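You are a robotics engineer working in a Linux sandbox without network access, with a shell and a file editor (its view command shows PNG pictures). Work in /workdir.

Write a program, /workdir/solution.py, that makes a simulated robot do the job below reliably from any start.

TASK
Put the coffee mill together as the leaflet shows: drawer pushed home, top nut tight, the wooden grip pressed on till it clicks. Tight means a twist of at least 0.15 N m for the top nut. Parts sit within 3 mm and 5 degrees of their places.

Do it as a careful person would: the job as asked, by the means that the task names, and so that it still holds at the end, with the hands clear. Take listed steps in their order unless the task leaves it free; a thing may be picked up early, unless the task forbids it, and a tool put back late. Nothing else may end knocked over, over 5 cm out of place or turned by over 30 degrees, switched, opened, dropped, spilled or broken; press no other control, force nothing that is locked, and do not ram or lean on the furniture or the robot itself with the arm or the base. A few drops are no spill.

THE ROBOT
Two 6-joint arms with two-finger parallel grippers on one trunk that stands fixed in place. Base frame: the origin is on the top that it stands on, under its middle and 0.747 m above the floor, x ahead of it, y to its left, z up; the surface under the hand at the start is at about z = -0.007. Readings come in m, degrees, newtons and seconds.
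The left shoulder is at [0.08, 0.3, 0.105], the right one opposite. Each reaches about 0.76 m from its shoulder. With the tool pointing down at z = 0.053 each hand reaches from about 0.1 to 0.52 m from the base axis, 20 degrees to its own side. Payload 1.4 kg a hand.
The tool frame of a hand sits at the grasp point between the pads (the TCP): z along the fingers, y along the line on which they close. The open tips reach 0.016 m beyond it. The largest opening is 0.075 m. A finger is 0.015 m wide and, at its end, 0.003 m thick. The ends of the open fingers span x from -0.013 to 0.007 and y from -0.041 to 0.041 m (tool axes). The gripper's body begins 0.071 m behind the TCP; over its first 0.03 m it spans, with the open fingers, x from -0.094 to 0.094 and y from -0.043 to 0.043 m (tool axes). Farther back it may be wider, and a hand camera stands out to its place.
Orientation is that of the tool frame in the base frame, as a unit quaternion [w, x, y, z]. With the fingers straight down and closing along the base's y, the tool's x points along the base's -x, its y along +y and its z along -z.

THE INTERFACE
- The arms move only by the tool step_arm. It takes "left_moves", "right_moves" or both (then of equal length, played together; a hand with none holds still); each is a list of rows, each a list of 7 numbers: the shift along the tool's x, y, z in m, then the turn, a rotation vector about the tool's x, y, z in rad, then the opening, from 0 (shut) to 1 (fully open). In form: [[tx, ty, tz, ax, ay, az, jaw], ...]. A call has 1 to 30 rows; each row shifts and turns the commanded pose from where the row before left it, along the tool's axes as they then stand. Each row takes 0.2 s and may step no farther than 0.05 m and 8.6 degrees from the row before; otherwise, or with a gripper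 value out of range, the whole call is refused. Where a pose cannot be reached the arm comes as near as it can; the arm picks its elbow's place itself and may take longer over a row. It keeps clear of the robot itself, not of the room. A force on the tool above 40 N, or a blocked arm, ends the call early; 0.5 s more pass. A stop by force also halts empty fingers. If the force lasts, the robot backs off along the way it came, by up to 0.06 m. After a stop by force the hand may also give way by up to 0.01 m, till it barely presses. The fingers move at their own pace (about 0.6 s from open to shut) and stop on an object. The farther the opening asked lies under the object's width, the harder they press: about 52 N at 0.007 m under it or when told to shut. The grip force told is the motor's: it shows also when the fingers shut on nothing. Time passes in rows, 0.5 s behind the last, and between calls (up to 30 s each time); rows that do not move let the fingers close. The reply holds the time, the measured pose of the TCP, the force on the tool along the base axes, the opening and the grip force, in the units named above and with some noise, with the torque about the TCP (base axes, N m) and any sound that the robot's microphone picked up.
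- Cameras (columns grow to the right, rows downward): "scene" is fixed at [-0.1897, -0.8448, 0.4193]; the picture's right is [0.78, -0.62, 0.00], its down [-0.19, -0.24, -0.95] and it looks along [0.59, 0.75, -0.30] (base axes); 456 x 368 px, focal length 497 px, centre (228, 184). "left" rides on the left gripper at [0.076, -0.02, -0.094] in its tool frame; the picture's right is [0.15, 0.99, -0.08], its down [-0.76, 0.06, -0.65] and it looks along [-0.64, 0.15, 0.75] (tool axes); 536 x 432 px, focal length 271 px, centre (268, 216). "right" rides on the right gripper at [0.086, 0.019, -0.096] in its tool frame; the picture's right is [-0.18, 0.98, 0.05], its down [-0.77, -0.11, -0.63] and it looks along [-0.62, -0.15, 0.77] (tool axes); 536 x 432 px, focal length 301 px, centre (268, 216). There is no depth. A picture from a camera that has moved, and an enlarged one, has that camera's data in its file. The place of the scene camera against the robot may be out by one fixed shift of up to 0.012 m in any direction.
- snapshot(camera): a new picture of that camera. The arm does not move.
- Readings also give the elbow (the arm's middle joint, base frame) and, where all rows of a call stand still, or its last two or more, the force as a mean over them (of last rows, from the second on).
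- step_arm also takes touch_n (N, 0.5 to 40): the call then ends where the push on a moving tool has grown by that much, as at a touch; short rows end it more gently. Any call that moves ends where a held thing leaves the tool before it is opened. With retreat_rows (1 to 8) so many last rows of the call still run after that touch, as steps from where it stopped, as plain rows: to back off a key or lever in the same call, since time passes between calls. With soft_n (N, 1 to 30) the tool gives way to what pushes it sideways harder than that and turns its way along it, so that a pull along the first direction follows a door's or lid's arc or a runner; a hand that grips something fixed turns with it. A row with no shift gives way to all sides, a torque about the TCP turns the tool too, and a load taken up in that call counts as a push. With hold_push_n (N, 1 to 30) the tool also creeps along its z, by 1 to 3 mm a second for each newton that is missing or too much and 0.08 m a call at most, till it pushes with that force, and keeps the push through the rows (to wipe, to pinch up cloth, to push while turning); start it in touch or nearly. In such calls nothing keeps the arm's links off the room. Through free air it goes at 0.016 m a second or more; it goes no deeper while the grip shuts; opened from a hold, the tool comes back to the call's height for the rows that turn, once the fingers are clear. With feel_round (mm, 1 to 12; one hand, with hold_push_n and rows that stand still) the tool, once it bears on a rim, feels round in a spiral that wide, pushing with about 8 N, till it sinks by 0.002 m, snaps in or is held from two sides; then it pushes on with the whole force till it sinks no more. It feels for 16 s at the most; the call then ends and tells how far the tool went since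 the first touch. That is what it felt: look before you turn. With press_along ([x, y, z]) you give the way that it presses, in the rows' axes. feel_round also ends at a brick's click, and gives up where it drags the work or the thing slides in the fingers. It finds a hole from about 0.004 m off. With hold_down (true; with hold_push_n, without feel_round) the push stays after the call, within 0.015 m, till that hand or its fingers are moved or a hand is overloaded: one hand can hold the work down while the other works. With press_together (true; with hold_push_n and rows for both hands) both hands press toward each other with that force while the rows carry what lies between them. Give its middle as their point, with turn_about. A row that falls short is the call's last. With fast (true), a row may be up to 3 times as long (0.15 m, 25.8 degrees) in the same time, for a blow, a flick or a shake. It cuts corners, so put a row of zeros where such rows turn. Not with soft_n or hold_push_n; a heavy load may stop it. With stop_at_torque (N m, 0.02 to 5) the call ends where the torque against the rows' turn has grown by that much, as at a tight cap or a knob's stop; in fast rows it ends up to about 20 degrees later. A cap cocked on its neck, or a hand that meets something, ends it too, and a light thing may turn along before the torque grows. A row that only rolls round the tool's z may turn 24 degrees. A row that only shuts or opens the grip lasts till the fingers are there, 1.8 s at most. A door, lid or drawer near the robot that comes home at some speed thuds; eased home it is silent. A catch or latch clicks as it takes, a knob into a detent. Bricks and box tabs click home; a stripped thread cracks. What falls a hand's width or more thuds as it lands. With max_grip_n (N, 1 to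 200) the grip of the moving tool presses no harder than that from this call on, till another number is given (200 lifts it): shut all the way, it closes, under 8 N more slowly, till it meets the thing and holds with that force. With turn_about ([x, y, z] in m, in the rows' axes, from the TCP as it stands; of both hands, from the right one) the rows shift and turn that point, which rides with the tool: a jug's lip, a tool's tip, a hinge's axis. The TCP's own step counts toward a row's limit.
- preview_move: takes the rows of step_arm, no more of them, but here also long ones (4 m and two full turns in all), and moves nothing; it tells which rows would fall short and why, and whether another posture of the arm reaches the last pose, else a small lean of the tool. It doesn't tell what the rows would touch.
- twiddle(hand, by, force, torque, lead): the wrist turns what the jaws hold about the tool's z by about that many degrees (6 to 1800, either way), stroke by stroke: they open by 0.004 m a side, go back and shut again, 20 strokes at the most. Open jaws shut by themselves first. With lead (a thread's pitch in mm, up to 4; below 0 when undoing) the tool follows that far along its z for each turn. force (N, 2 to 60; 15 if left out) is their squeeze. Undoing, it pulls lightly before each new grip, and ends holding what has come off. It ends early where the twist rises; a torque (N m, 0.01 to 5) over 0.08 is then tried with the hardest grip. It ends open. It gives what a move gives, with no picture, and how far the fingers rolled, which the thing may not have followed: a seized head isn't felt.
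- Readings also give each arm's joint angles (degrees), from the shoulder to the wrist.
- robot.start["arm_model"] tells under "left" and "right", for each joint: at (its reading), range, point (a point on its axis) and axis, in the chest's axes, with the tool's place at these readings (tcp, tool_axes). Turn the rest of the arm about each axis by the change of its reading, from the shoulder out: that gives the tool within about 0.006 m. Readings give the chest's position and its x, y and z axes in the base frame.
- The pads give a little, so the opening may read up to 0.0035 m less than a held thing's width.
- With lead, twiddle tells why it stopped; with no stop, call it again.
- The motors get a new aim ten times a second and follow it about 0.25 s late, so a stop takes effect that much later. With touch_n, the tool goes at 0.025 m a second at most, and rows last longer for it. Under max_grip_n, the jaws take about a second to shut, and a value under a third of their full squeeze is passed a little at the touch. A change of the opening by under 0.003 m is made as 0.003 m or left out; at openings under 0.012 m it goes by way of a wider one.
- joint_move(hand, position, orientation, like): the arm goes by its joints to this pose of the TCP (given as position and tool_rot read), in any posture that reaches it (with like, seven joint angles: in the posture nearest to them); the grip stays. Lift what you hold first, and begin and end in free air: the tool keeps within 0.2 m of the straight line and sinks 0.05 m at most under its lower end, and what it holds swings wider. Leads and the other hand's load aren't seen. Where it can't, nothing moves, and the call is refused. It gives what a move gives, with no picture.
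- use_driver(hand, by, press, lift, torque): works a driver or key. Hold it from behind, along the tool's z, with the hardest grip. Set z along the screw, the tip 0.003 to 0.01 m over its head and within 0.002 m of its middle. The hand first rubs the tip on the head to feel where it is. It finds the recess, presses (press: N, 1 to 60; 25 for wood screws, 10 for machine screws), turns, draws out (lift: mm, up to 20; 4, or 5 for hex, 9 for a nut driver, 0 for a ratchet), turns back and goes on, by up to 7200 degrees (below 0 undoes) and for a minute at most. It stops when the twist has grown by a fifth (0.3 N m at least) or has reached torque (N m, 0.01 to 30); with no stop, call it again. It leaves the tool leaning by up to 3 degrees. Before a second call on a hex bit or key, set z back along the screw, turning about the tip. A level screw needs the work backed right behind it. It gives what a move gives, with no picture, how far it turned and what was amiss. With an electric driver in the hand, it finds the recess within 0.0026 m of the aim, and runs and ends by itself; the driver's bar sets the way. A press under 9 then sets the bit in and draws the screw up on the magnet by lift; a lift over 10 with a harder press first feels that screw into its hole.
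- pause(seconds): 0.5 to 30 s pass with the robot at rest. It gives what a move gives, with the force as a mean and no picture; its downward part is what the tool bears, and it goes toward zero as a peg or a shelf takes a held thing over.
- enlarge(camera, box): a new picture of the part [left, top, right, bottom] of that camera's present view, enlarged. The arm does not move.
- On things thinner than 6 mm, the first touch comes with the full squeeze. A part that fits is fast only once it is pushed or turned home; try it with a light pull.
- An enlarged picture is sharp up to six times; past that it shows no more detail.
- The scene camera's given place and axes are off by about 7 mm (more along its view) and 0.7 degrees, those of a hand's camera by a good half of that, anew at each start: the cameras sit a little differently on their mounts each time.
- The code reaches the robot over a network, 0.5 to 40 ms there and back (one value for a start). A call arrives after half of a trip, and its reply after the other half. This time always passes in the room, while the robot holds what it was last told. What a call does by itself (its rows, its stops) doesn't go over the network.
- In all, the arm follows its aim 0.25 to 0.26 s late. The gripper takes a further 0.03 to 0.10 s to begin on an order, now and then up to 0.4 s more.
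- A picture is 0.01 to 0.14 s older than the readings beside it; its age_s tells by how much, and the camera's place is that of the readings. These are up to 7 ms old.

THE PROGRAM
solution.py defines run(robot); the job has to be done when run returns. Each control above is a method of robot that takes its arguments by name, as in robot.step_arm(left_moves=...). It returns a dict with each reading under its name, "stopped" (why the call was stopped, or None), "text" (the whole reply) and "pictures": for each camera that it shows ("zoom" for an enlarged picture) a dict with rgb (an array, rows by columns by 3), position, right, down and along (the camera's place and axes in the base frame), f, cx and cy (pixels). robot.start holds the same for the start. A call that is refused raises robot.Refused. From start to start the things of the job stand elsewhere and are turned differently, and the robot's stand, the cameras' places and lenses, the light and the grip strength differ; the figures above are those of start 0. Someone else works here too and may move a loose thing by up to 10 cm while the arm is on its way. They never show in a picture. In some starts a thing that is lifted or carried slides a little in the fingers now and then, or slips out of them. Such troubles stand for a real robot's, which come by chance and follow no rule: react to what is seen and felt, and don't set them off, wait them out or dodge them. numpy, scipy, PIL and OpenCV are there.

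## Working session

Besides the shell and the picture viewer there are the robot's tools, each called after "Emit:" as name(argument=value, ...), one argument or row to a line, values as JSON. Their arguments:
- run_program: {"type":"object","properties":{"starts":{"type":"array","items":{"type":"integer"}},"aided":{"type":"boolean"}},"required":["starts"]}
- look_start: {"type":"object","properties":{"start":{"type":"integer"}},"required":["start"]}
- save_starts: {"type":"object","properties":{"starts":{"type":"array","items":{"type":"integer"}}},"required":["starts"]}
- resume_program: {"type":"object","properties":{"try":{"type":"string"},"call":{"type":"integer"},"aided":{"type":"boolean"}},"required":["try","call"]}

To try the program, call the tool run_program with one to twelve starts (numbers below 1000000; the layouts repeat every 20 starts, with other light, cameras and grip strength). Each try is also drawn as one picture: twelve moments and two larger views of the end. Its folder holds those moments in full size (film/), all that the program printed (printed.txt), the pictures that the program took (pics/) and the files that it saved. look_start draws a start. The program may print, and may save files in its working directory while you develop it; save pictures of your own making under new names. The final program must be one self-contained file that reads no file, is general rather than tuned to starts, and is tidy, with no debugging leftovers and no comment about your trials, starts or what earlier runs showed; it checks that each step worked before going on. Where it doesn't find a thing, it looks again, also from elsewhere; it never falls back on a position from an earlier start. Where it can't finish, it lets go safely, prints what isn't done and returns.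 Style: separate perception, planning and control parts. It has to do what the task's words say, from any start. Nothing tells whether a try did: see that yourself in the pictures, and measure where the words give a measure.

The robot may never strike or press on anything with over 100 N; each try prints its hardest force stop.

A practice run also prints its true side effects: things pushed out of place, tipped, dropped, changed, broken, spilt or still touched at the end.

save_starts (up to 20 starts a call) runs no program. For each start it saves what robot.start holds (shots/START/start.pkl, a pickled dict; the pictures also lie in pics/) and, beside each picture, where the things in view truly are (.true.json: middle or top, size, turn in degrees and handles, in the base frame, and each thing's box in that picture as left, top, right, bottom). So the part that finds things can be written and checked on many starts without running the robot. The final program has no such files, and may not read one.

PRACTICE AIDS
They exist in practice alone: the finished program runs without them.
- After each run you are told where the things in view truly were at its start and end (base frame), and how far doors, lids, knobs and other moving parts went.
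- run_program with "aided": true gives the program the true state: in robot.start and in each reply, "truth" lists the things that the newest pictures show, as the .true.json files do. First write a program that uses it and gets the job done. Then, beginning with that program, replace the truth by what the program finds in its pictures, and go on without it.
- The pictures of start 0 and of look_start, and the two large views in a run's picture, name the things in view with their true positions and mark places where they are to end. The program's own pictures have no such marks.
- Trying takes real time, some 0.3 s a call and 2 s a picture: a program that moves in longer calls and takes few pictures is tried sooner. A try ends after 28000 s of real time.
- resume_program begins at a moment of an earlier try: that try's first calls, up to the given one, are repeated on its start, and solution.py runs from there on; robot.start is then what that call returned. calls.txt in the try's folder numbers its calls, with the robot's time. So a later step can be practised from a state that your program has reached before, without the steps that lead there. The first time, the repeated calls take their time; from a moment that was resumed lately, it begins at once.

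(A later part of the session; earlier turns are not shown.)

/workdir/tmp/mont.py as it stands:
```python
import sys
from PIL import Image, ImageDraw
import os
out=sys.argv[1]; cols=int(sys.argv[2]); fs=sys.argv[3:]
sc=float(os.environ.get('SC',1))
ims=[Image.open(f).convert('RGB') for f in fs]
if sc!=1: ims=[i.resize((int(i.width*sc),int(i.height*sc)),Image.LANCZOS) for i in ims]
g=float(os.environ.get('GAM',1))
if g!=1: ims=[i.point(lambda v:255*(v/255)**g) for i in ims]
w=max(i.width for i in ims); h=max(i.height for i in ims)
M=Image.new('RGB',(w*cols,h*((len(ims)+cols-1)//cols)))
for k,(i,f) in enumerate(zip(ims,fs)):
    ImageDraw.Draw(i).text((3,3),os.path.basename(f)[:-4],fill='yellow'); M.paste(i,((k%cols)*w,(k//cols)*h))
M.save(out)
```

```bash
cd /workdir && cat src/64_handling.py
```

```text
# ---------------------------------------------------------------------------
# Control: looking for parts, taking them and letting them go
# ---------------------------------------------------------------------------

SURVEY = np.array([
    [0, 0, 80, 75, 0, 0], [40, -25, 100, 80, 15, 80], [35, -25, 110, 80, -50, 100], [5, -10, 105, 75, -40, 105],
    [5, -30, 115, 75, -60, 100], [-50, -20, 65, 80, -30, 105], [-65, -20, 110, 75, -60, 75], [-25, -10, 95, 45, 0, 0],
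    [60, -15, 95, 75, 10, -65], [50, -20, 75, 80, -5, -105], [45, -35, 110, 75, -5, -110], [55, -30, 105, 80, 20, -90],
    [40, -10, 95, 75, 40, -95], [50, 15, 70, 75, 45, -105], [40, -5, 45, 75, 60, -105], [-5, 10, 75, 80, 50, -100],
    [-5, -15, 90, 80, 60, -100], [-20, -35, 110, 75, 50, -100], [-25, -25, 100, 80, 15, -105],
    [15, -35, 120, 80, 30, -105], [50, -35, 125, 65, 60, -90], [45, 0, 100, 40, 50, -100]]) * DEG
PARKED = np.array([5, -25, 90, 78, 0, 0]) * DEG


def mirrored(arm, q):
    """The left arm's joint angles, or their mirror image for the right arm."""
    sign = SIDES[arm.side]
    return q * [sign, 1, 1, 1, sign, sign]


class Handler:
    """Moves the arms about the scene, and keeps the scene up to date."""

    def __init__(self, robot):
        self.rig, self.scene = Rig(robot), Scene()
        self.arms, self.parts = self.rig.arms, self.scene.parts
        self.planner = Planner(self.scene, self.arms)
        self.doubted = set()  # the parts that a glance has missed during this step, rightly or not

    def free_arms(self):
        return [arm for arm in self.arms if arm.load is None]

    def held_parts(self):
        return [self.scene.name_of(arm.load) for arm in self.arms if arm.load is not None]

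    def loose_parts(self):
        """The parts that rest on the table by themselves."""
        return [name for name, body in self.parts.items() if body not in self.scene.stack
                and name not in self.held_parts() and body.skin()[:, 2].min() < 4 * MM]

    # Getting about

    def leave(self, arm):
        """Backs an arm out into free air. Empty fingers then shut as it sets off, unless something is between them."""
        self.rig.withdraw(arm)
        if arm.load is None and nearest(self.parts.values(), finger_balls(arm, arm.q, 0)) > 2 * MM:
            arm.opening = 0

    def go(self, arm, q, opening=0):
        """Takes an arm to a posture, and there opens its empty fingers; the other arm makes way if it has to."""
        self.leave(arm)
        other = self.planner.other(arm)
        if apart(cover(arm, q, opening), cover(other, other.q, other.gap)) < 8 * MM:
            self.park(other)
        try:
            route = self.planner.route(arm, q)
        except Trouble:
            self.park(other)
            route = self.planner.route(arm, q, 8 * MM)
        self.rig.travel({arm: route})
        if arm.load is None and opening != arm.opening:
            self.rig.set_gap(arm, opening)

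    def park(self, arm):
        self.leave(arm)
        self.rig.travel({arm: self.planner.route(arm, mirrored(arm, PARKED))})

    def enter(self, arm, way, opening=0):
        """Takes an arm to the beginning of a way in, which it will also leave by."""
        self.go(arm, arm.joints_at(way[0]), opening)
        arm.way = way

    def watch(self, arm, tools, points, elevation=25 * DEG):
        """Takes the other arm clear of this arm's way through some tool poses, to see the points from another side."""
        helper, q = self.planner.other(arm), arm.joints_at(tools)
        swept = np.vstack([*cover(arm, np.vstack([np.linspace(q[0], q[1], 6), q[2:]]), FULL_GAP), as_balls(points)])
        own = unit((tools[-1] @ arm.calibration.mount)[:3, 3] - tools[-1, :3, 3])
        blockers = [*self.scene.stack, *gripper_bodies(tools[-1], 0.03)]
        self.go(helper, self.planner.viewpoint(helper, points, 0.27, elevation, lambda ways: -4 * (ways @ own) ** 2,
                                               blockers, swept))

    # Looking

    def survey(self):
        """Looks the table over with both hands' cameras, calibrates the arms, and finds the parts and all else."""
        rig, scene = self.rig, self.scene
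        views = [rig.look(arm) for arm in self.arms]
        rig.travel({arm: [arm.joints_at(lifted(arm.tool, 0.035) @ turn(1, -4 * DEG))] for arm in self.arms})
        for count, q in enumerate(SURVEY):
            for arm in self.arms:
                arm.opening = FULL_GAP * (count < 2)
            rig.travel({arm: [mirrored(arm, q)] for arm in self.arms})
            views += [rig.look(arm) for arm in self.arms]
        points = calibrate(views)
        scene.lost, volume = set(LOOKS), EdgeVolume(views, WORK_AREA)
        for name in LOOKS:
            if name in scene.lost and (found := scene.search(name, volume)):
                scene.put(name, found[0])
        if len(scene.parts) < 3:
            raise Trouble("the mill's parts aren't on the table")
        points = apply(scene.level(views, [arm.calibration for arm in self.arms]), points)
        scene.room = Room(views, points, list(self.parts.values()))

    def find_lost(self):
        """Looks for the lost parts: where they may have dropped in, around where they were, and all over the table."""
        scene = self.scene
        for look in (self.look_in_seat, self.look_around, self.look_everywhere):
            for name in LOOKS:
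                if name in scene.lost and (name in self.parts or look == self.look_everywhere):
                    look(name)
        scene.room.admit(self.parts.values())

    def look_in_seat(self, name):
        body = self.parts[name]
        for seat in seats_for(name, self.parts):
            last_seen, body.pose = body.pose, seat
            if refit_fallen(self.scene, name, self.close_up(all_round(body), 0.24, 35 * DEG)):
                self.scene.lost.discard(name)
                self.scene.stack += [body] * in_place(name, self.parts)
                return
            body.pose = last_seen

    def look_around(self, name):
        spot, views = self.parts[name].middle() * [1, 1, 0.3], []
        for arm in self.arms:
            self.park(arm)
        for arm in self.free_arms():
            for way in apply(turn(2, heading(arm.shoulder - spot) + np.array([-1.4, 0, 1.4])), [1, 0, 0]):
                posture = self.planner.viewpoint(arm, [spot], 0.33, 55 * DEG, lambda ways: 5 * ways @ way, floor=0.16)
                self.go(arm, posture)
                views.append(self.rig.look(arm))
            self.park(arm)
        self.pick_out(EdgeVolume(views, spot[:2] + [[-0.2], [0.2]]))

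    def look_everywhere(self, name):
        self.pick_out(self.overview())
        if name in self.scene.lost:
            raise Trouble(f"can't find the {name}")

    def review(self):
        """Looks whether the loose parts are still where they were, and notes where those are that have gone."""
        scene, volume = self.scene, self.overview()
        for name in self.loose_parts():
            before = [(thing, thing.pose) for thing in (*self.parts.values(), *volume.views)]
            views = nearest_views(volume.views, self.parts[name].middle(), 6)
            if len(views) > 1 and not refit_standing(scene, name, views):
                scene.lose(name)
            restore(before)
        self.pick_out(volume)
        scene.lost.clear()

    def overview(self):
        views = []
        for arm in self.free_arms():
            postures = mirrored(arm, SURVEY)
            for q in postures[self.planner.clearance(arm, postures, 0) > 25 * MM]:
                self.go(arm, q)
                views.append(self.rig.look(arm))
            self.park(arm)
        return EdgeVolume(views, WORK_AREA)

    def pick_out(self, volume):
        """Searches some pictures for the lost parts, and takes a closer look at each find."""
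        dbg_mark(self, volume)  #DBG
        for name in LOOKS:
            if name in self.scene.lost:
                any(self.examine(name, suspect) for suspect in self.scene.suspects(name, volume))

    def examine(self, name, suspect):
        """Takes a close look at what may be a lost part; tells whether it is."""
        last_seen = [(body, body.pose) for body in self.parts.values()]
        self.scene.put(name, suspect)
        with contextlib.suppress(Trouble):
            views = self.close_up(self.parts[name].corners(1.8), 0.3, 50 * DEG, floor=0.16)
            dbg_mark(self, views)  #DBG
            if refit_tumbled(self.scene, name, views):
                return True
        restore(last_seen)
        self.scene.lose(name)
        return False

    def close_up(self, points, distance, elevation, floor=0.06):
        for arm in self.free_arms():
            self.go(arm, self.planner.viewpoint(arm, points, distance, elevation, None, self.scene.stack, floor=floor))
        return self.views(self.free_arms()[0], points)

    def views(self, arm, points):
        """Close pictures of some points from this arm's camera, and from the other one if it sees them."""
        other = self.planner.other(arm)
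        views = [self.rig.look(a, points) for a in (arm, other) if a is arm or self.rig.sees(a, points)]
        for view, onlooker in zip(views, (other, arm)):
            view.others = gripper_bodies(onlooker.tool, onlooker.gap)
        return views

    def glance(self):
        """Looks whether the loose parts that are in plain view are still where they were."""
        for arm in self.arms:
            view, other = self.rig.look(arm), self.planner.other(arm)
            view.others = gripper_bodies(other.tool, other.gap)
            for name in sorted(set(self.loose_parts()) - self.doubted):
                sight_line = as_balls(np.linspace(view.pose[:3, 3], self.parts[name].middle(), 20))
                if apart(sight_line, arm_balls(other, other.q)) > 0 and is_gone(self.scene, name, view):
                    self.doubted.add(name)
                    raise self.scene.lose(name)

    def confirm(self, arm, name):
        """Checks that a part on the table is still where it was, and refines its pose."""
        body = self.parts[name]
        before, points = body.skin(), np.vstack([member.corners() for member in self.scene.group(name)])
        if not refit_standing(self.scene, name, self.views(arm, points)):
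            raise self.scene.lose(name)
        if norm(body.skin() - before, axis=1).max() > 8 * MM:
            raise Trouble(f"the {name} has shifted")

    def sight(self, arm, focus=()):
        """Refines how the held part sits in the hand and, with points to focus on there, where the mill is."""
        name = self.scene.name_of(arm.load)
        views = self.views(arm, np.vstack([arm.load.corners(), *focus]))
        seen = refit_held(self.scene, name, apply(arm.tool, PAD), views, len(focus) > 0)
        arm.hold = inverse(arm.tool) @ arm.load.pose
        if not seen:
            raise Trouble(f"the {name} doesn't show in the hand as it should")

    # Taking and letting go

    def take(self, name, transfer):
        rig, arm, body = self.rig, transfer.arm, self.parts[name]
        dbg("take", name, arm.side, transfer.cost, arm.joints_at(np.concatenate([[body.pose], transfer.stations[[0, -1]]]) @ transfer.grasp).ravel() / DEG)  #DBG
        tool = body.pose @ transfer.grasp
        height = hover_height(body, tool)
        self.enter(arm, lifted(tool, np.array([height, 0])), opening_for(transfer.width))
        self.confirm(arm, name)
        self.glance()
        tool = lifted(body.pose @ transfer.grasp, height - 5 * MM)
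        rig.trim(arm, tool, apply(tool, PAD), spread(2, 4, 2, 2))
        rig.slide(arm, lifted(body.pose @ transfer.grasp, 3 * MM))
        self.confirm(arm, name)
        self.close_on(arm, name, body.pose @ transfer.grasp, transfer.width)
        arm.weight = WEIGHTS.get(name, 0.0)
        rig.withdraw(arm)
        self.sight(arm)

    def close_on(self, arm, name, tool, width):
        pad = apply(tool, PAD)
        self.rig.trim(arm, tool, pad, spread(1.2, 1.2, 1, 1))
        self.rig.set_gap(arm, 0)
        dbg("gap", arm.gap / MM, width / MM)  #DBG
        if not max(width - 4.5 * MM, 1 * MM) < arm.gap < width + 3 * MM:
            raise Trouble(f"the fingers missed the {name}")
        arm.load, arm.hold = self.parts[name], inverse(arm.tool) @ self.parts[name].pose
        arm.hold[1, 3] -= apply(inverse(arm.tool), pad)[1]

    def fetch(self, name, transfer, focus, elevation=25 * DEG):
        """Brings a part to the first station of its transfer, while the other camera watches some points."""
        arm, body = transfer.arm, self.parts[name]
        self.watch(arm, np.concatenate([[body.pose], transfer.stations]) @ transfer.grasp, focus, elevation)
        if self.rig.sees(self.planner.other(arm), self.parts["mill"].corners()) and arm.load is not self.parts["mill"]:
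            self.confirm(self.planner.other(arm), "mill")
        if arm.load is None:
            self.take(name, transfer)
        self.enter(arm, transfer.stations @ inverse(arm.hold))

    def bring(self, arm, pose, point, tolerance, tries=12, on_arc=False):
        """Trims the held part to a pose; the tolerance holds at a point (mm) of the part."""
        return self.rig.trim(arm, pose @ inverse(arm.hold), arm.load.at(pose).point(point), tolerance, tries, on_arc)

    def release(self, arm):
        arm.weight = 0.0
        self.rig.relax(arm)
        arm.unload()
        self.rig.set_gap(arm, opening_for(arm.gap - 4 * MM))

    def carry(self, name, transfer):
        """Moves a part to another place on the table."""
        arm, body, place = transfer.arm, self.parts[name], transfer.stations[-1]
        self.fetch(name, transfer, body.at(place).corners(), 40 * DEG)
        with contextlib.suppress(Trouble):
            self.sight(arm)
        self.rig.slide(arm, lifted(place, 9 * MM) @ inverse(arm.hold))
        self.bring(arm, lifted(place, 7 * MM), (0, 0, 0), spread(3, 3, 1.5, 2))
        self.rig.slide(arm, lifted(place, -3 * MM) @ inverse(arm.hold), 3 * MM)
        self.release(arm)
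        body.pose = settled(body.at(aligned(body.pose, place[:3, 2])))
        if not lying(body):
            self.scene.fallen.discard(name)
        self.rig.withdraw(arm)
        self.confirm(arm, name)

    def recover(self):
        """Brings the arms back into free air after something went wrong, and notes what they have lost."""
        for arm in self.arms:
            self.rig.relax(arm)
            if arm.load is not None and arm.gap < 1 * MM:
                self.scene.lose(self.scene.name_of(arm.load))
                arm.unload()
            if arm.load is None and arm.gap > arm.opening + 2 * MM:
                self.release(arm)
            self.rig.withdraw(arm)
```

```bash
cd /workdir && cat src/60_control.py
```

```text
# ---------------------------------------------------------------------------
# Control: moving soft, sticky joints
#
# A joint only moves once its aim is a dead band ahead of it, so every aim is
# led by that much in the sense in which the joint has to go. Slow aims make a
# joint stick and jump; small corrections are therefore given as short pulses.
# ---------------------------------------------------------------------------

DEAD_BAND = np.array([0.45, 0.4, 0.45, 0.6, 0.85, 0.6]) * DEG
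DEAD_BAND_PER_LOAD = np.array([0, 0.09, 0.1, 0.5, 0.5, 0]) * DEG  # per N m of gravity torque
DROOP = np.array([0, -0.02, 0.05, 0.1, 0.55, 0]) * DEG  # per N m of gravity torque
STIFFNESS = np.array([80.0, 80.0, 80.0, 15.0, 15.0, 15.0])  # N m per radian
ROW_SHIFT, ROW_TURN, ROWS_PER_CALL = 0.048, 8.3 * DEG, 30
PULSE_SCATTER = np.array([0.14, 0.18, 0.22, 0.12, 0.1, 0.1]) * DEG
SHOULDER = np.eye(6)[1]
FULL_SQUEEZE = 200  # N, more than the fingers have
STAND = shift([0, 0, 2 * MM]) @ turn(1, -1.1 * DEG)  # the base frame against the table, till that is measured


def read_pose(side, reply):
    pose = shift(reply[f"{side}_position"])
    pose[:3, :3] = Rotation.from_quat(np.roll(reply[f"{side}_tool_rot"], -1)).as_matrix()
    return pose


def read_joints(side, reply):
    """The joint readings, refined by the tool's pose, which is told more finely."""
    sense = -SIDES[side]
    told = (np.delete(reply[f"{side}_joint angles"], 2) - [0, 0, 0, 0, 90, 0]) * [sense, 1, 1, 1, sense, sense] * DEG
    tool = tool_pose(told)
    weights = np.repeat([9, 0.8], 3)
    miss = pose_error(tool, inverse(ARM_BASES[side]) @ read_pose(side, reply), tool[:3, 3]) * weights
    slopes = jacobian(told, tool[:3, 3]) * weights[:, None]
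    return told + np.linalg.solve(slopes.T @ slopes + np.eye(6), slopes.T @ miss)


def told_camera_pose(picture):
    pose = shift(picture["position"])
    axes = np.column_stack([picture[key] for key in ("right", "down", "along")])
    pose[:3, :3] = Rotation.from_matrix(axes).as_matrix()
    return pose


def paced(start, end, speed):
    """Joint angles, one set per row, that ease from start to end at a share of the top speed."""
    poses = tool_pose(np.linspace(start, end, 9))
    steps = np.array([to_twist(step) for step in inverse(poses[:-1]) @ poses[1:]])
    rows = 8 * max(norm(steps[:, :3], axis=1).max() / ROW_SHIFT, norm(steps[:, 3:], axis=1).max() / ROW_TURN)
    share = np.linspace(0, 1, int(1.5 * rows / speed) + 3)[1:, None]
    return start + (end - start) * share ** 2 * (3 - 2 * share)


class Arm:
    """What the program knows of one arm: where it is and what it was last told."""

    def __init__(self, side, start):
        self.side = side
        mount = inverse(read_pose(side, start)) @ told_camera_pose(start["pictures"][side])
        self.calibration = Calibration(side, STAND @ ARM_BASES[side], mount)
        self.read = self.aim = read_joints(side, start)
        self.rounding = np.eye(4)  # from the aim to the pose that the rows add up to
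        self.anchored = False  # whether the aim is exactly known
        self.play = np.zeros(6)  # on which side of its backlash each joint rests
        self.sense = np.zeros(6)  # on which side of its dead band each aim lies
        self.friction = np.ones(6)  # this arm's dead bands against the usual ones
        self.boost = np.full((2, 6), 0.6 * DEG)  # what a pulse needs beyond the dead band, down and up
        self.weight, self.force = 0.0, np.zeros(3)  # what the tool has to carry, and to push with
        self.gap = self.opening = start[f"{side}_grip_width"]
        self.load, self.hold = None, np.eye(4)  # the held body and its pose in the tool frame
        self.way = []  # the tool poses by which it has come in from free air

    @property
    def q(self):
        return self.calibration.joints(self.read, self.play)

    @property
    def tool(self):
        return self.pose_at(self.q)

    @property
    def shoulder(self):
        return self.calibration.base[:3, 3]

    @property
    def jaw(self):
        return float(np.clip(self.opening / FULL_GAP, 0, 1))

    def pose_at(self, q):
        return self.calibration.base @ tool_pose(q)

    def joints_at(self, pose):
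        return joints_for(inverse(self.calibration.base) @ pose)

    def slopes(self, point):
        """How each joint moves a point that rides on the tool, and turns the tool."""
        base = self.calibration.base
        return np.kron(np.eye(2), base[:3, :3]) @ jacobian(self.q, apply(inverse(base), point))

    def load_torques(self, q):
        return (self.force + self.weight * UP) @ jacobian(q, apply(tool_pose(q), PAD))[:3]

    def dead_band(self, q):
        return self.friction * (DEAD_BAND + DEAD_BAND_PER_LOAD * np.abs(gravity_torques(q) - self.load_torques(q)))

    def aim_for(self, q, sense):
        read = q - self.calibration.errors[:6]
        read += q - self.calibration.joints(read, np.where(sense, sense, self.play))
        return read + sense * self.dead_band(q) - DROOP * gravity_torques(q) + self.load_torques(q) / STIFFNESS

    def aims_along(self, path):
        """The aims that lead the joints along a path."""
        aims, self.sense = [], np.zeros(6)
        for before, q in itertools.pairwise([self.q, *path]):
            self.sense = np.clip(self.sense + (q - before) / (0.15 * DEG), -1, 1)
            aims.append(self.aim_for(q, self.sense))
        return aims

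    def rows(self, aims):
        """Rows within the joints' ranges and to a tenth of a millimetre, whose rounding errors don't add up."""
        margin = (0.5 if self.anchored else 2.5) * DEG
        aims = np.clip(aims, JOINT_MIN + margin, JOINT_MAX - margin)
        rows, told = [], tool_pose(self.aim) @ self.rounding
        for goal in tool_pose(aims):
            twist = to_twist(inverse(told) @ goal)
            for pose in between(told, goal, 1 + int(max(norm(twist[:3]) / ROW_SHIFT, norm(twist[3:]) / ROW_TURN))):
                rows.append([*to_twist(inverse(told) @ pose).round(4).tolist(), self.jaw])
                told = told @ from_twist(rows[-1])
        self.aim, self.rounding = aims[-1], inverse(goal) @ told
        return rows

    def update(self, reply):
        read = read_joints(self.side, reply)
        change = (read - self.read) * (np.abs(read - self.read) > 0.08 * DEG)
        self.play = np.where(np.abs(change) > 2 * DEG, self.sense, np.clip(self.play + change / BACKLASH, -1, 1))
        self.read, self.gap = read, reply[f"{self.side}_grip_width"]
        if self.load is not None:
            self.load.pose = self.tool @ self.hold

    def unload(self):
        self.load, self.hold, self.weight = None, np.eye(4), 0.0

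    def learn(self):
        """After a move through free air, corrects the dead bands by where the joints came to rest."""
        band, lag = self.dead_band(self.q), self.aim - self.aim_for(self.q, self.sense)
        dbg("learn", self.side[0], lag / DEG, self.sense, self.friction * 10, "w %.1f" % np.linalg.lstsq((jacobian(self.q, apply(tool_pose(self.q), PAD))[2] / STIFFNESS * (abs(self.sense) == 1))[:, None], lag, rcond=None)[0][0], level=4)  #DBG
        surprise = np.clip(self.sense * lag / band, -0.5, 0.5) * (np.abs(self.sense) == 1)
        self.friction = np.clip(self.friction * (1 + 0.1 * surprise), 0.6, 1.7)


class Rig:
    """The robot's two arms and hand cameras."""

    def __init__(self, robot):
        self.robot = robot
        self.arms = [Arm(side, robot.start) for side in SIDES]
        self.reply = robot.start
        self.clicks = 0  # how many the microphone has picked up

    def send(self, aims, **options):
        """Plays one list of joint aims per arm; all motions come down to this."""
        rows = {arm: arm.rows(some) for arm, some in aims.items()}
        count = max(map(len, rows.values()))
        for arm, some in rows.items():
            some += [[0.0] * 6 + [arm.jaw]] * (count - len(some))
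        for first in range(0, count, ROWS_PER_CALL):
            moves = {f"{arm.side}_moves": some[first:first + ROWS_PER_CALL] for arm, some in rows.items()}
            self.reply = self.robot.step_arm(**moves, **options)
            self.clicks += len(re.findall(r"heard:.*(snap|click)", self.reply["text"]))
            stopped = self.reply["stopped"] or "short by" in self.reply["text"] and "stopped short"
            if stopped:
                break
        for arm in self.arms:
            arm.update(self.reply)
        if stopped:
            for arm in self.arms:
                arm.aim, arm.anchored = arm.read if self.reply["stopped"] else arm.aim_for(arm.q, np.zeros(6)), False
            raise (Slip if "held thing" in stopped else Trouble)(f"an arm was {stopped}")

    def anchor(self, arm):
        """Sends an arm in free air to where it is, so that its aim is known: at the start, and after a stop."""
        pose = ARM_BASES[arm.side] @ tool_pose(arm.read)
        quaternion = np.roll(Rotation.from_matrix(pose[:3, :3]).as_quat(), 1)
        with contextlib.suppress(self.robot.Refused):
            self.reply = self.robot.joint_move(
                hand=arm.side, position=pose[:3, 3].tolist(), orientation=quaternion.tolist(),
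                like=list(self.reply[f"{arm.side}_joint angles"]))
            arm.aim, arm.rounding, arm.anchored = arm.read, np.eye(4), True
            arm.update(self.reply)
        dbg("anchor", arm.side, arm.anchored)  #DBG

    def drive(self, paths, **options):
        if not all(np.all((path > JOINT_MIN - 3 * DEG) & (path < JOINT_MAX + 3 * DEG)) for path in paths.values()):
            raise Trouble("a pose is out of reach")
        self.send({arm: arm.aims_along(path) for arm, path in paths.items()}, **options)
        dbg_state(self, paths)  #DBG

    def travel(self, routes, speed=0.9):
        """Takes one arm or both through free air, by way of some joint waypoints."""
        self.drive({arm: np.vstack([paced(a, b, speed) for a, b in itertools.pairwise([arm.q, *route])])
                    for arm, route in routes.items()})
        for arm, route in routes.items():
            arm.learn() if arm.anchored else self.anchor(arm)
            if norm(arm.tool[:3, 3] - arm.pose_at(route[-1])[:3, 3]) > 0.03:
                raise Trouble(f"the {arm.side} arm didn't get where it was sent")

    def slide(self, arm, pose, step=6 * MM):
        """Moves the tool straight to a pose, by so much a row; what it holds turns about its own origin."""
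        twist = to_twist(inverse(arm.tool) @ pose)
        count = 1 + int(max(norm(twist[:3]), 0.08 * norm(twist[3:])) / step)
        self.drive({arm: arm.joints_at(between(arm.tool @ arm.hold, pose @ arm.hold, count) @ inverse(arm.hold))})

    def swivel(self, arm, point, angle):
        """Turns the tool about the vertical through a point; returns the pose that it was sent to."""
        poses = about(point, turn(2, np.linspace(0, angle, 3 + int(abs(angle) / (7 * DEG)))[1:])) @ arm.tool
        self.drive({arm: arm.joints_at(poses)})
        return poses[-1]

    def withdraw(self, arm):
        """Backs the tool out alongside the way by which it came in."""
        while len(arm.way) > 1:
            (outer, inner), arm.way = arm.way[-2:], arm.way[:-1]
            leg = unit(outer[:3, 3] - inner[:3, 3])
            left = (outer - arm.tool)[:3, 3] @ leg
            askew = to_twist(inverse(inner) @ arm.tool)
            goal = outer @ from_twist(askew * 25 * DEG / max(norm(askew[3:]), 25 * DEG))
            goal[:3, 3] = arm.tool[:3, 3] + left * leg
            if left > 0:
                self.slide(arm, goal, 9 * MM)

    def pulse(self, arm, nudge):
        """Kicks some joints on by a little, and learns how hard a kick each one needs."""
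        before, arm.sense = arm.q, np.sign(nudge)
        side = (nudge > 0).astype(int), np.arange(6)
        peak = arm.aim_for(before + nudge, arm.sense) + arm.sense * arm.boost[side] + 0.3 * nudge
        self.send({arm: [peak, arm.aim_for(before + nudge, np.zeros(6))]})
        short = (before + nudge - arm.q) * arm.sense
        dbg("pulse", nudge / DEG * 10, (arm.q - before) / DEG * 10, arm.boost[side] / DEG * 10, level=4)  #DBG
        gain = np.where(short > 0.7 * np.abs(nudge), 0.22 * DEG, np.clip(0.5 * short, -0.25 * DEG, 0.15 * DEG))
        arm.boost[side] = np.clip(arm.boost[side] + gain, -0.2 * DEG, 1.5 * DEG)

    def trim(self, arm, pose, point, tolerance, tries=12, on_arc=False):
        """Nudges as few joints as will do, till a point on the tool and its turn are within tolerance.

        With `on_arc`, the arc on which the shoulder swings that point counts as the vertical.
        """
        rider = apply(inverse(pose), point)
        for count in range(tries):
            here = apply(arm.tool, rider)
            slopes, measure = arm.slopes(here), np.eye(6)
            if on_arc:
                measure[:2, 2] = -slopes[:2, 1] / slopes[2, 1]
            miss = measure @ pose_error(arm.tool, pose, here) / tolerance
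            slopes = measure @ slopes / tolerance[:, None]
            dbg("trim", count, miss * tolerance / [MM, MM, MM, DEG, DEG, DEG], level=2)  #DBG
            if np.abs(miss).max() < 1:
                return True
            choices = []
            for chosen in list(itertools.product((0, 1), repeat=6))[1:]:
                nudge = np.linalg.lstsq(slopes * chosen, miss, rcond=1e-6)[0] * chosen
                choices.append((norm(miss - slopes @ nudge) ** 2 + norm(slopes * chosen * PULSE_SCATTER) ** 2, nudge))
            nudge = min(choices, key=lambda choice: choice[0])[1]
            if np.abs(nudge).max() > 1.5 * DEG:
                self.drive({arm: np.linspace(arm.q, arm.q + nudge, 3)[1:]})
            else:
                self.pulse(arm, nudge)
        return False

    def relax(self, *arms):
        """Takes the aims back to where the arms are, so that they push on nothing."""
        for arm in arms:
            arm.force = np.zeros(3)
        self.drive({arm: np.array([arm.q] * 2) for arm in arms})

    def set_gap(self, arm, opening, squeeze=FULL_SQUEEZE):
        arm.opening = opening
        self.drive({arm: np.array([arm.q] * (3 if opening else 6))}, max_grip_n=squeeze)

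    def twist(self, arm):
        """The torque that works against a clockwise turn about the vertical, with the joints' friction."""
        return self.reply[f"{arm.side}_wrist_torque"][2]

    def view(self, arm, picture=None):
        return View(picture or self.robot.start["pictures"][arm.side], arm.calibration, arm.read, arm.play, arm.gap)

    def sees(self, arm, points):
        whole = self.view(arm)
        pixels, depth = whole.project(np.array([points]))
        return np.mean((sample(whole.open_area(), pixels) == 255) & (depth > 0) & (depth < 0.5)) > 0.4

    def look(self, arm, points=None):
        """A picture from a hand's camera; with points, an enlarged one of just those."""
        if points is None:
            return self.view(arm, self.robot.snapshot(camera=arm.side)["pictures"][arm.side])
        whole = self.view(arm)
        pixels = np.clip(whole.project(points)[0], 0, whole.size)
        half = whole.size * np.clip((np.ptp(pixels, axis=0) / whole.size).max() * 1.1 + 0.06, 1 / 6, 1) / 2
        middle = np.clip((pixels.min(0) + pixels.max(0)) / 2, half, whole.size - half)
        box = np.r_[middle - half, middle + half].round().astype(int).tolist()
        return self.view(arm, self.robot.enlarge(camera=arm.side, box=box)["pictures"]["zoom"])
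```

```bash
cd /workdir && ls runs/064_start156/pics | grep png | sort -n | awk -F_ '$1>380 && $1<560' | tr '\n' ' '; cat runs/064_start156/pics/999_zoom.json
```

```text
389_right.png 391_right.png 394_right.png 396_right.png 398_right.png 400_right.png 402_right.png 405_right.png 407_right.png 409_right.png 412_right.png 414_right.png 416_right.png 418_right.png 420_right.png 422_right.png 424_right.png 426_right.png 432_zoom.png 433_zoom.png 451_zoom.png 452_zoom.png 459_left.png 461_left.png 463_left.png 466_right.png 468_right.png 470_right.png 475_zoom.png 476_zoom.png 479_zoom.png 480_zoom.png 484_zoom.png 485_zoom.png 488_zoom.png 489_zoom.png 492_zoom.png 493_zoom.png 496_left.png 498_left.png 500_left.png 502_left.png 504_left.png 506_left.png 508_left.png 510_left.png 513_left.png 515_left.png 517_left.png 519_left.png 521_left.png 524_left.png 526_left.png 528_left.png 530_left.png 532_left.png 534_left.png 536_left.png 538_left.png 540_left.png 543_right.png 545_right.png 547_right.png 549_right.png 552_right.png 554_right.png 556_right.png 559_right.png {"position": [0.3081, 0.1795, 0.1469], "right": [-0.8979, 0.431, 0.0895], "down": [0.44, 0.8747, 0.2033], "along": [0.0094, 0.2219, -0.975], "f": 785.5, "cx": 301.0, "cy": 111.0, "age_s": 0.102}
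```

```bash
cd /workdir && ls runs/064_start156/pics | grep png | sort -n | awk -F_ '$1>285 && $1<380' | tr '\n' ' '; P=runs/064_start156/pics; SC=0.62 python3 tmp/mont.py tmp/m.png 4 $(ls $P | grep png | sort -n | awk -F_ -v p=$P '$1>=303 && $1<=360 {print p"/"$0}' | head -16)
```

```text
292_zoom.png 293_zoom.png 296_zoom.png 297_zoom.png 306_zoom.png 307_zoom.png 309_zoom.png 312_zoom.png 313_zoom.png 314_left.png 315_right.png 317_zoom.png 318_zoom.png 321_zoom.png 322_zoom.png 325_zoom.png 326_zoom.png 328_zoom.png 329_zoom.png 332_zoom.png 333_zoom.png 337_zoom.png 338_zoom.png 342_zoom.png 343_zoom.png 345_zoom.png 346_zoom.png 351_zoom.png 352_left.png 353_right.png 355_zoom.png 361_zoom.png 
```

View /workdir/tmp/m.png

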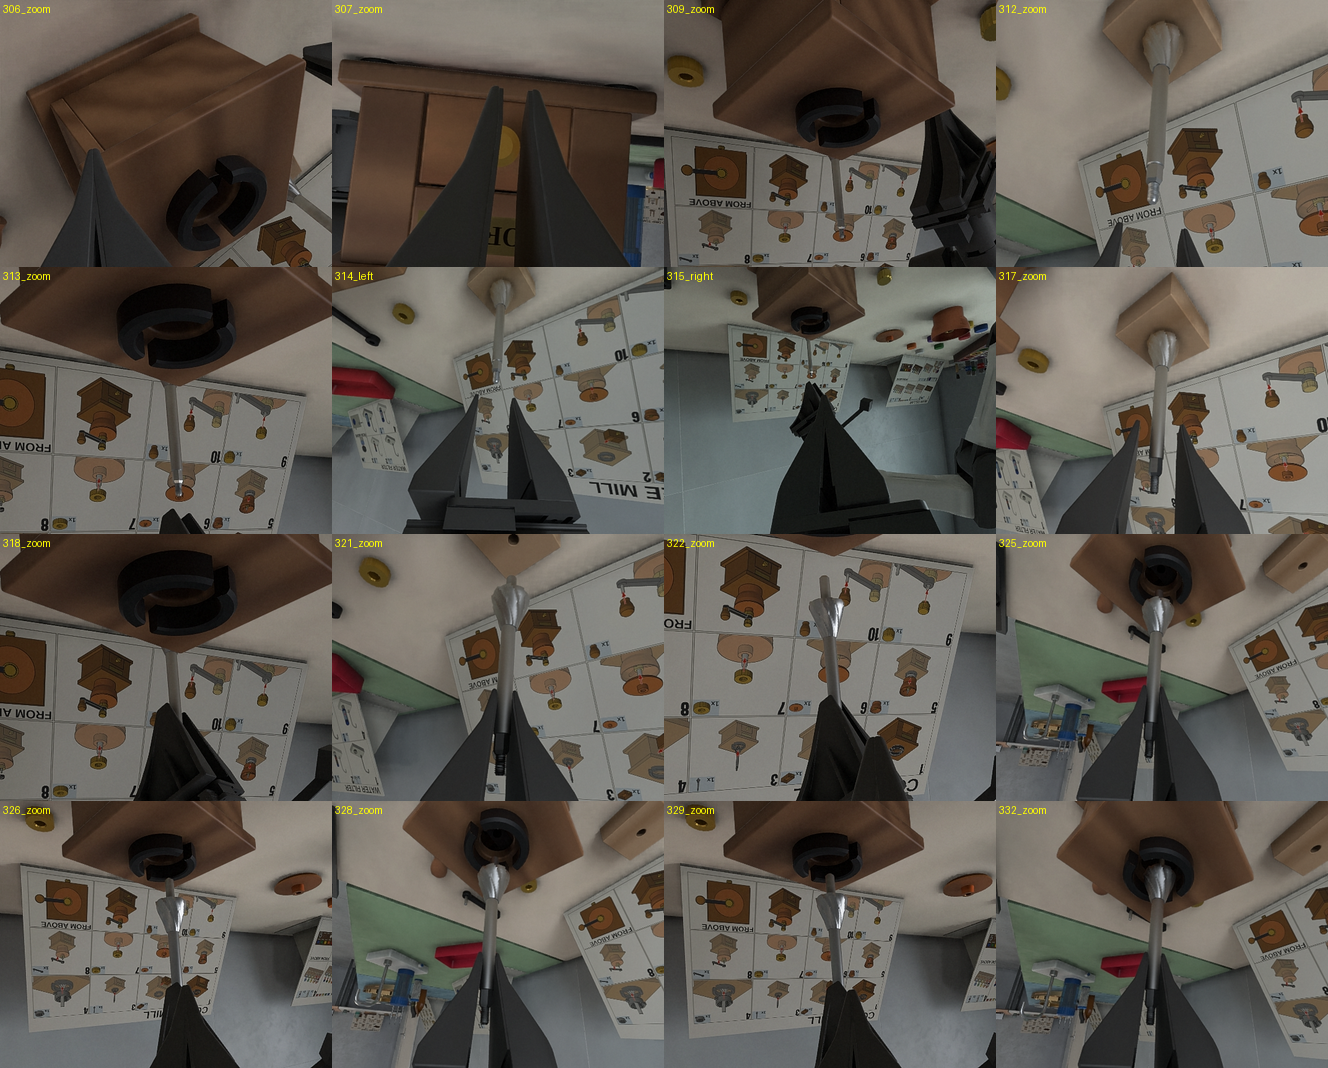

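```bash
cd /workdir && P=runs/064_start156/pics; SC=0.62 python3 tmp/mont.py tmp/m.png 4 $(ls $P | grep png | sort -n | awk -F_ -v p=$P '$1>=333 && $1<=398 {print p"/"$0}' | head -16); sed -n 236,352p runs/064_start156/calls.txt | awk '{printf "%s:%s:%s ", $1,$2,$4}' | head -c 300; grep -n -v -E "^[0-9]+ [0-9.]+ s (snapshot|step_arm|enlarge|joint_move)$" runs/064_start156/calls.txt | head
```

```text
236:330.0:enlarge 237:331.4:step_arm 238:332.4:step_arm 239:332.5:enlarge 240:332.5:enlarge 241:333.6:step_arm 242:334.6:step_arm 243:335.6:step_arm 244:336.5:step_arm 245:337.4:step_arm 246:338.4:step_arm 247:338.4:enlarge 248:338.5:enlarge 249:340.4:step_arm 250:340.4:enlarge 251:340.5:enlarge 252
```

View /workdir/tmp/m.png

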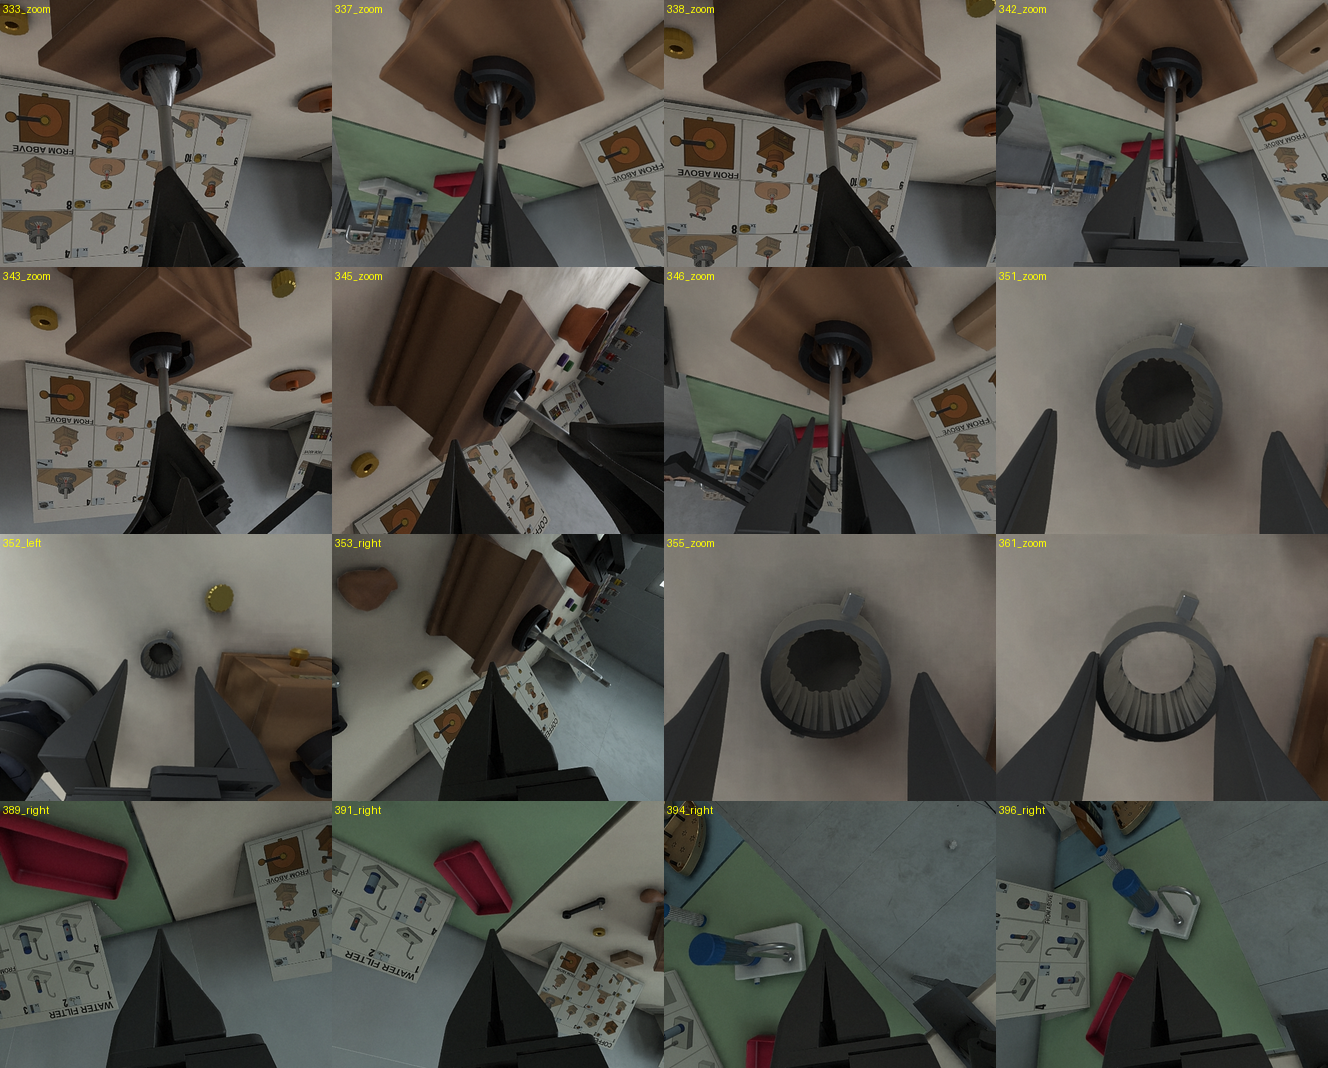

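```bash
cd /workdir && cat > solution.py <<'E'
def run(robot):
    s = robot.start
    print({k: v for k, v in s.items() if k.startswith('left') or k in ('t', 'stopped')})
    print(s.get('text', '')[:400])
    robot.snapshot(camera='left')
    r = robot.snapshot(camera='right')
    print([(t['name'], t.get('middle')) for t in r.get('truth', []) if 'burr' in t['name'] or 'body' in t['name']])
E
```

```text
(no output)
```

Emit:
resume_program(
  try="064_start156",
  call=328,
  aided=true,
)

```text
start 156: the program ran to its end; ended at 447 s after 2 calls; force stops 0; side effects: cm ring is still touched; picture: runs/065_start156/film.png
truly, at the start (base frame, m): mill body middle [0.365, 0.199, 0.047], turned 83.0 degrees; mill drawer middle [0.188, 0.179, 0.013], turned 0.0 degrees; burr shaft middle [0.406, 0.034, 0.072], turned -75.0 degrees; ring burr middle [0.328, 0.019, 0.006], turned -151.0 degrees; copper hopper middle [0.211, 0.361, 0.026], turned -69.0 degrees; hopper lid middle [0.369, 0.324, 0.007], turned -161.0 degrees; thrust collar middle [0.382, -0.123, 0.001], turned -64.0 degrees; crank middle [0.351, -0.225, 0.009], turned 172.0 degrees; top nut middle [0.204, 0.082, 0.005], turned -16.0 degrees; crank grip middle [0.314, -0.102, 0.008], turned -81.0 degrees; scrap tray middle [0.451, -0.458, 0.014], turned -125.0 degrees; tube cap middle [0.389, 0.495, 0.004], turned -80.0 degrees; burr holder middle [0.406, 0.034, 0.008], turned -80.0 degrees; leaflet middle [0.575, 0.068, 0.119], turned -86.0 degrees; tube cap middle [0.244, 0.594, 0.004], turned -110.0 degrees; tube cap middle [0.191, 0.568, 0.004], turned -117.0 degrees
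truly, at the end (base frame, m): mill body middle [0.252, -0.046, 0.047], turned 165.0 degrees; mill drawer middle [0.257, -0.033, 0.025], turned 165.0 degrees; burr shaft middle [0.255, -0.045, 0.126], turned -102.0 degrees; ring burr middle [0.253, -0.045, 0.169], turned 167.0 degrees; copper hopper middle [0.211, 0.361, 0.026], turned -69.0 degrees; hopper lid middle [0.369, 0.324, 0.007], turned -161.0 degrees; thrust collar middle [0.382, -0.123, 0.001], turned -64.0 degrees; crank middle [0.351, -0.225, 0.009], turned 172.0 degrees; top nut middle [0.204, 0.082, 0.005], turned -16.0 degrees; crank grip middle [0.238, -0.18, 0.008], turned 38.0 degrees; burr holder middle [0.407, 0.034, 0.008], turned -80.0 degrees; leaflet middle [0.575, 0.068, 0.119], turned -86.0 degrees; scrap tray middle [0.451, -0.458, 0.014], turned -125.0 degrees
{'stopped': None, 't': 447.2, 'left_position': [0.2518, -0.0315, 0.1935], 'left_tool_rot': [0.175, 0.956, 0.027, 0.234], 'left_ft_force': [0.0, -5.5, 1.7], 'left_wrist_torque': [0.03, 0.08, 0.01], 'left_grip_width': 0.0396, 'left_gripper_force': 51.7, 'left_joint angles': [74.9, -2.7, 0.0, 104.3, 50.9, 110.9, -107.1], 'left_elbow': [0.0622, 0.2919, 0.369], "left joints allow a turn about the tool's z of": [10.0, -230.0]}
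t: 447.2
left_position: [0.2518, -0.0315, 0.1935]
left_tool_rot: [0.175, 0.956, 0.027, 0.234]
left_ft_force: [0.0, -5.5, 1.7]
left_wrist_torque: [0.03, 0.08, 0.01]
left_grip_width: 0.0396
left_gripper_force: 51.7
left_joint angles: [74.9, -2.7, 0.0, 104.3, 50.9, 110.9, -107.1]
left_elbow: [0.0622, 0.2919, 0.369]
right_position: [0.2543, -0.1546, 0.1173]
right_tool_rot: [0.14, -0.225, 0.887, 0.379]
[('mill body', None), ('burr shaft', None), ('ring burr', None), ('burr holder', None)]
```

Emit:
resume_program(
  try="064_start156",
  call=327,
  aided=true,
)

```text
start 156: the program ran to its end; ended at 445 s after 2 calls; force stops 0; side effects: cm ring is still touched; picture: runs/066_start156/film.png
truly, at the start (base frame, m): mill body middle [0.365, 0.199, 0.047], turned 83.0 degrees; mill drawer middle [0.188, 0.179, 0.013], turned 0.0 degrees; burr shaft middle [0.406, 0.034, 0.072], turned -75.0 degrees; ring burr middle [0.328, 0.019, 0.006], turned -151.0 degrees; copper hopper middle [0.211, 0.361, 0.026], turned -69.0 degrees; hopper lid middle [0.369, 0.324, 0.007], turned -161.0 degrees; thrust collar middle [0.382, -0.123, 0.001], turned -64.0 degrees; crank middle [0.351, -0.225, 0.009], turned 172.0 degrees; top nut middle [0.204, 0.082, 0.005], turned -16.0 degrees; crank grip middle [0.314, -0.102, 0.008], turned -81.0 degrees; scrap tray middle [0.451, -0.458, 0.014], turned -125.0 degrees; tube cap middle [0.389, 0.495, 0.004], turned -80.0 degrees; burr holder middle [0.406, 0.034, 0.008], turned -80.0 degrees; leaflet middle [0.575, 0.068, 0.119], turned -86.0 degrees; tube cap middle [0.244, 0.594, 0.004], turned -110.0 degrees; tube cap middle [0.191, 0.568, 0.004], turned -117.0 degrees
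truly, at the end (base frame, m): mill body middle [0.252, -0.046, 0.047], turned 165.0 degrees; mill drawer middle [0.257, -0.033, 0.025], turned 165.0 degrees; burr shaft middle [0.255, -0.045, 0.126], turned -102.0 degrees; ring burr middle [0.252, -0.046, 0.216], turned 167.0 degrees; copper hopper middle [0.211, 0.361, 0.026], turned -69.0 degrees; hopper lid middle [0.369, 0.324, 0.007], turned -161.0 degrees; thrust collar middle [0.382, -0.123, 0.001], turned -64.0 degrees; crank middle [0.351, -0.225, 0.009], turned 172.0 degrees; top nut middle [0.204, 0.082, 0.005], turned -16.0 degrees; crank grip middle [0.238, -0.18, 0.008], turned 38.0 degrees; burr holder middle [0.407, 0.034, 0.008], turned -80.0 degrees; leaflet middle [0.575, 0.068, 0.119], turned -86.0 degrees; scrap tray middle [0.451, -0.458, 0.014], turned -125.0 degrees
{'stopped': None, 't': 445.0, 'left_position': [0.2527, -0.0302, 0.239], 'left_tool_rot': [0.176, 0.957, 0.033, 0.229], 'left_ft_force': [-1.0, -5.7, 2.6], 'left_wrist_torque': [0.06, -0.03, 0.08], 'left_grip_width': 0.0396, 'left_gripper_force': 51.7, 'left_joint angles': [74.5, -1.3, 0.0, 92.3, 61.7, 110.4, -106.4], 'left_elbow': [0.0642, 0.2869, 0.369], "left joints allow a turn about the tool's z of": [10.0, -230.0]}
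t: 445.0
left_position: [0.2527, -0.0302, 0.239]
left_tool_rot: [0.176, 0.957, 0.033, 0.229]
left_ft_force: [-1.0, -5.7, 2.6]
left_wrist_torque: [0.06, -0.03, 0.08]
left_grip_width: 0.0396
left_gripper_force: 51.7
left_joint angles: [74.5, -1.3, 0.0, 92.3, 61.7, 110.4, -106.4]
left_elbow: [0.0642, 0.2869, 0.369]
right_position: [0.2543, -0.1546, 0.1173]
right_tool_rot: [0.14, -0.225, 0.887, 0.379]
[('mill body', None), ('burr shaft', None), ('ring burr', None), ('burr holder', None)]
```

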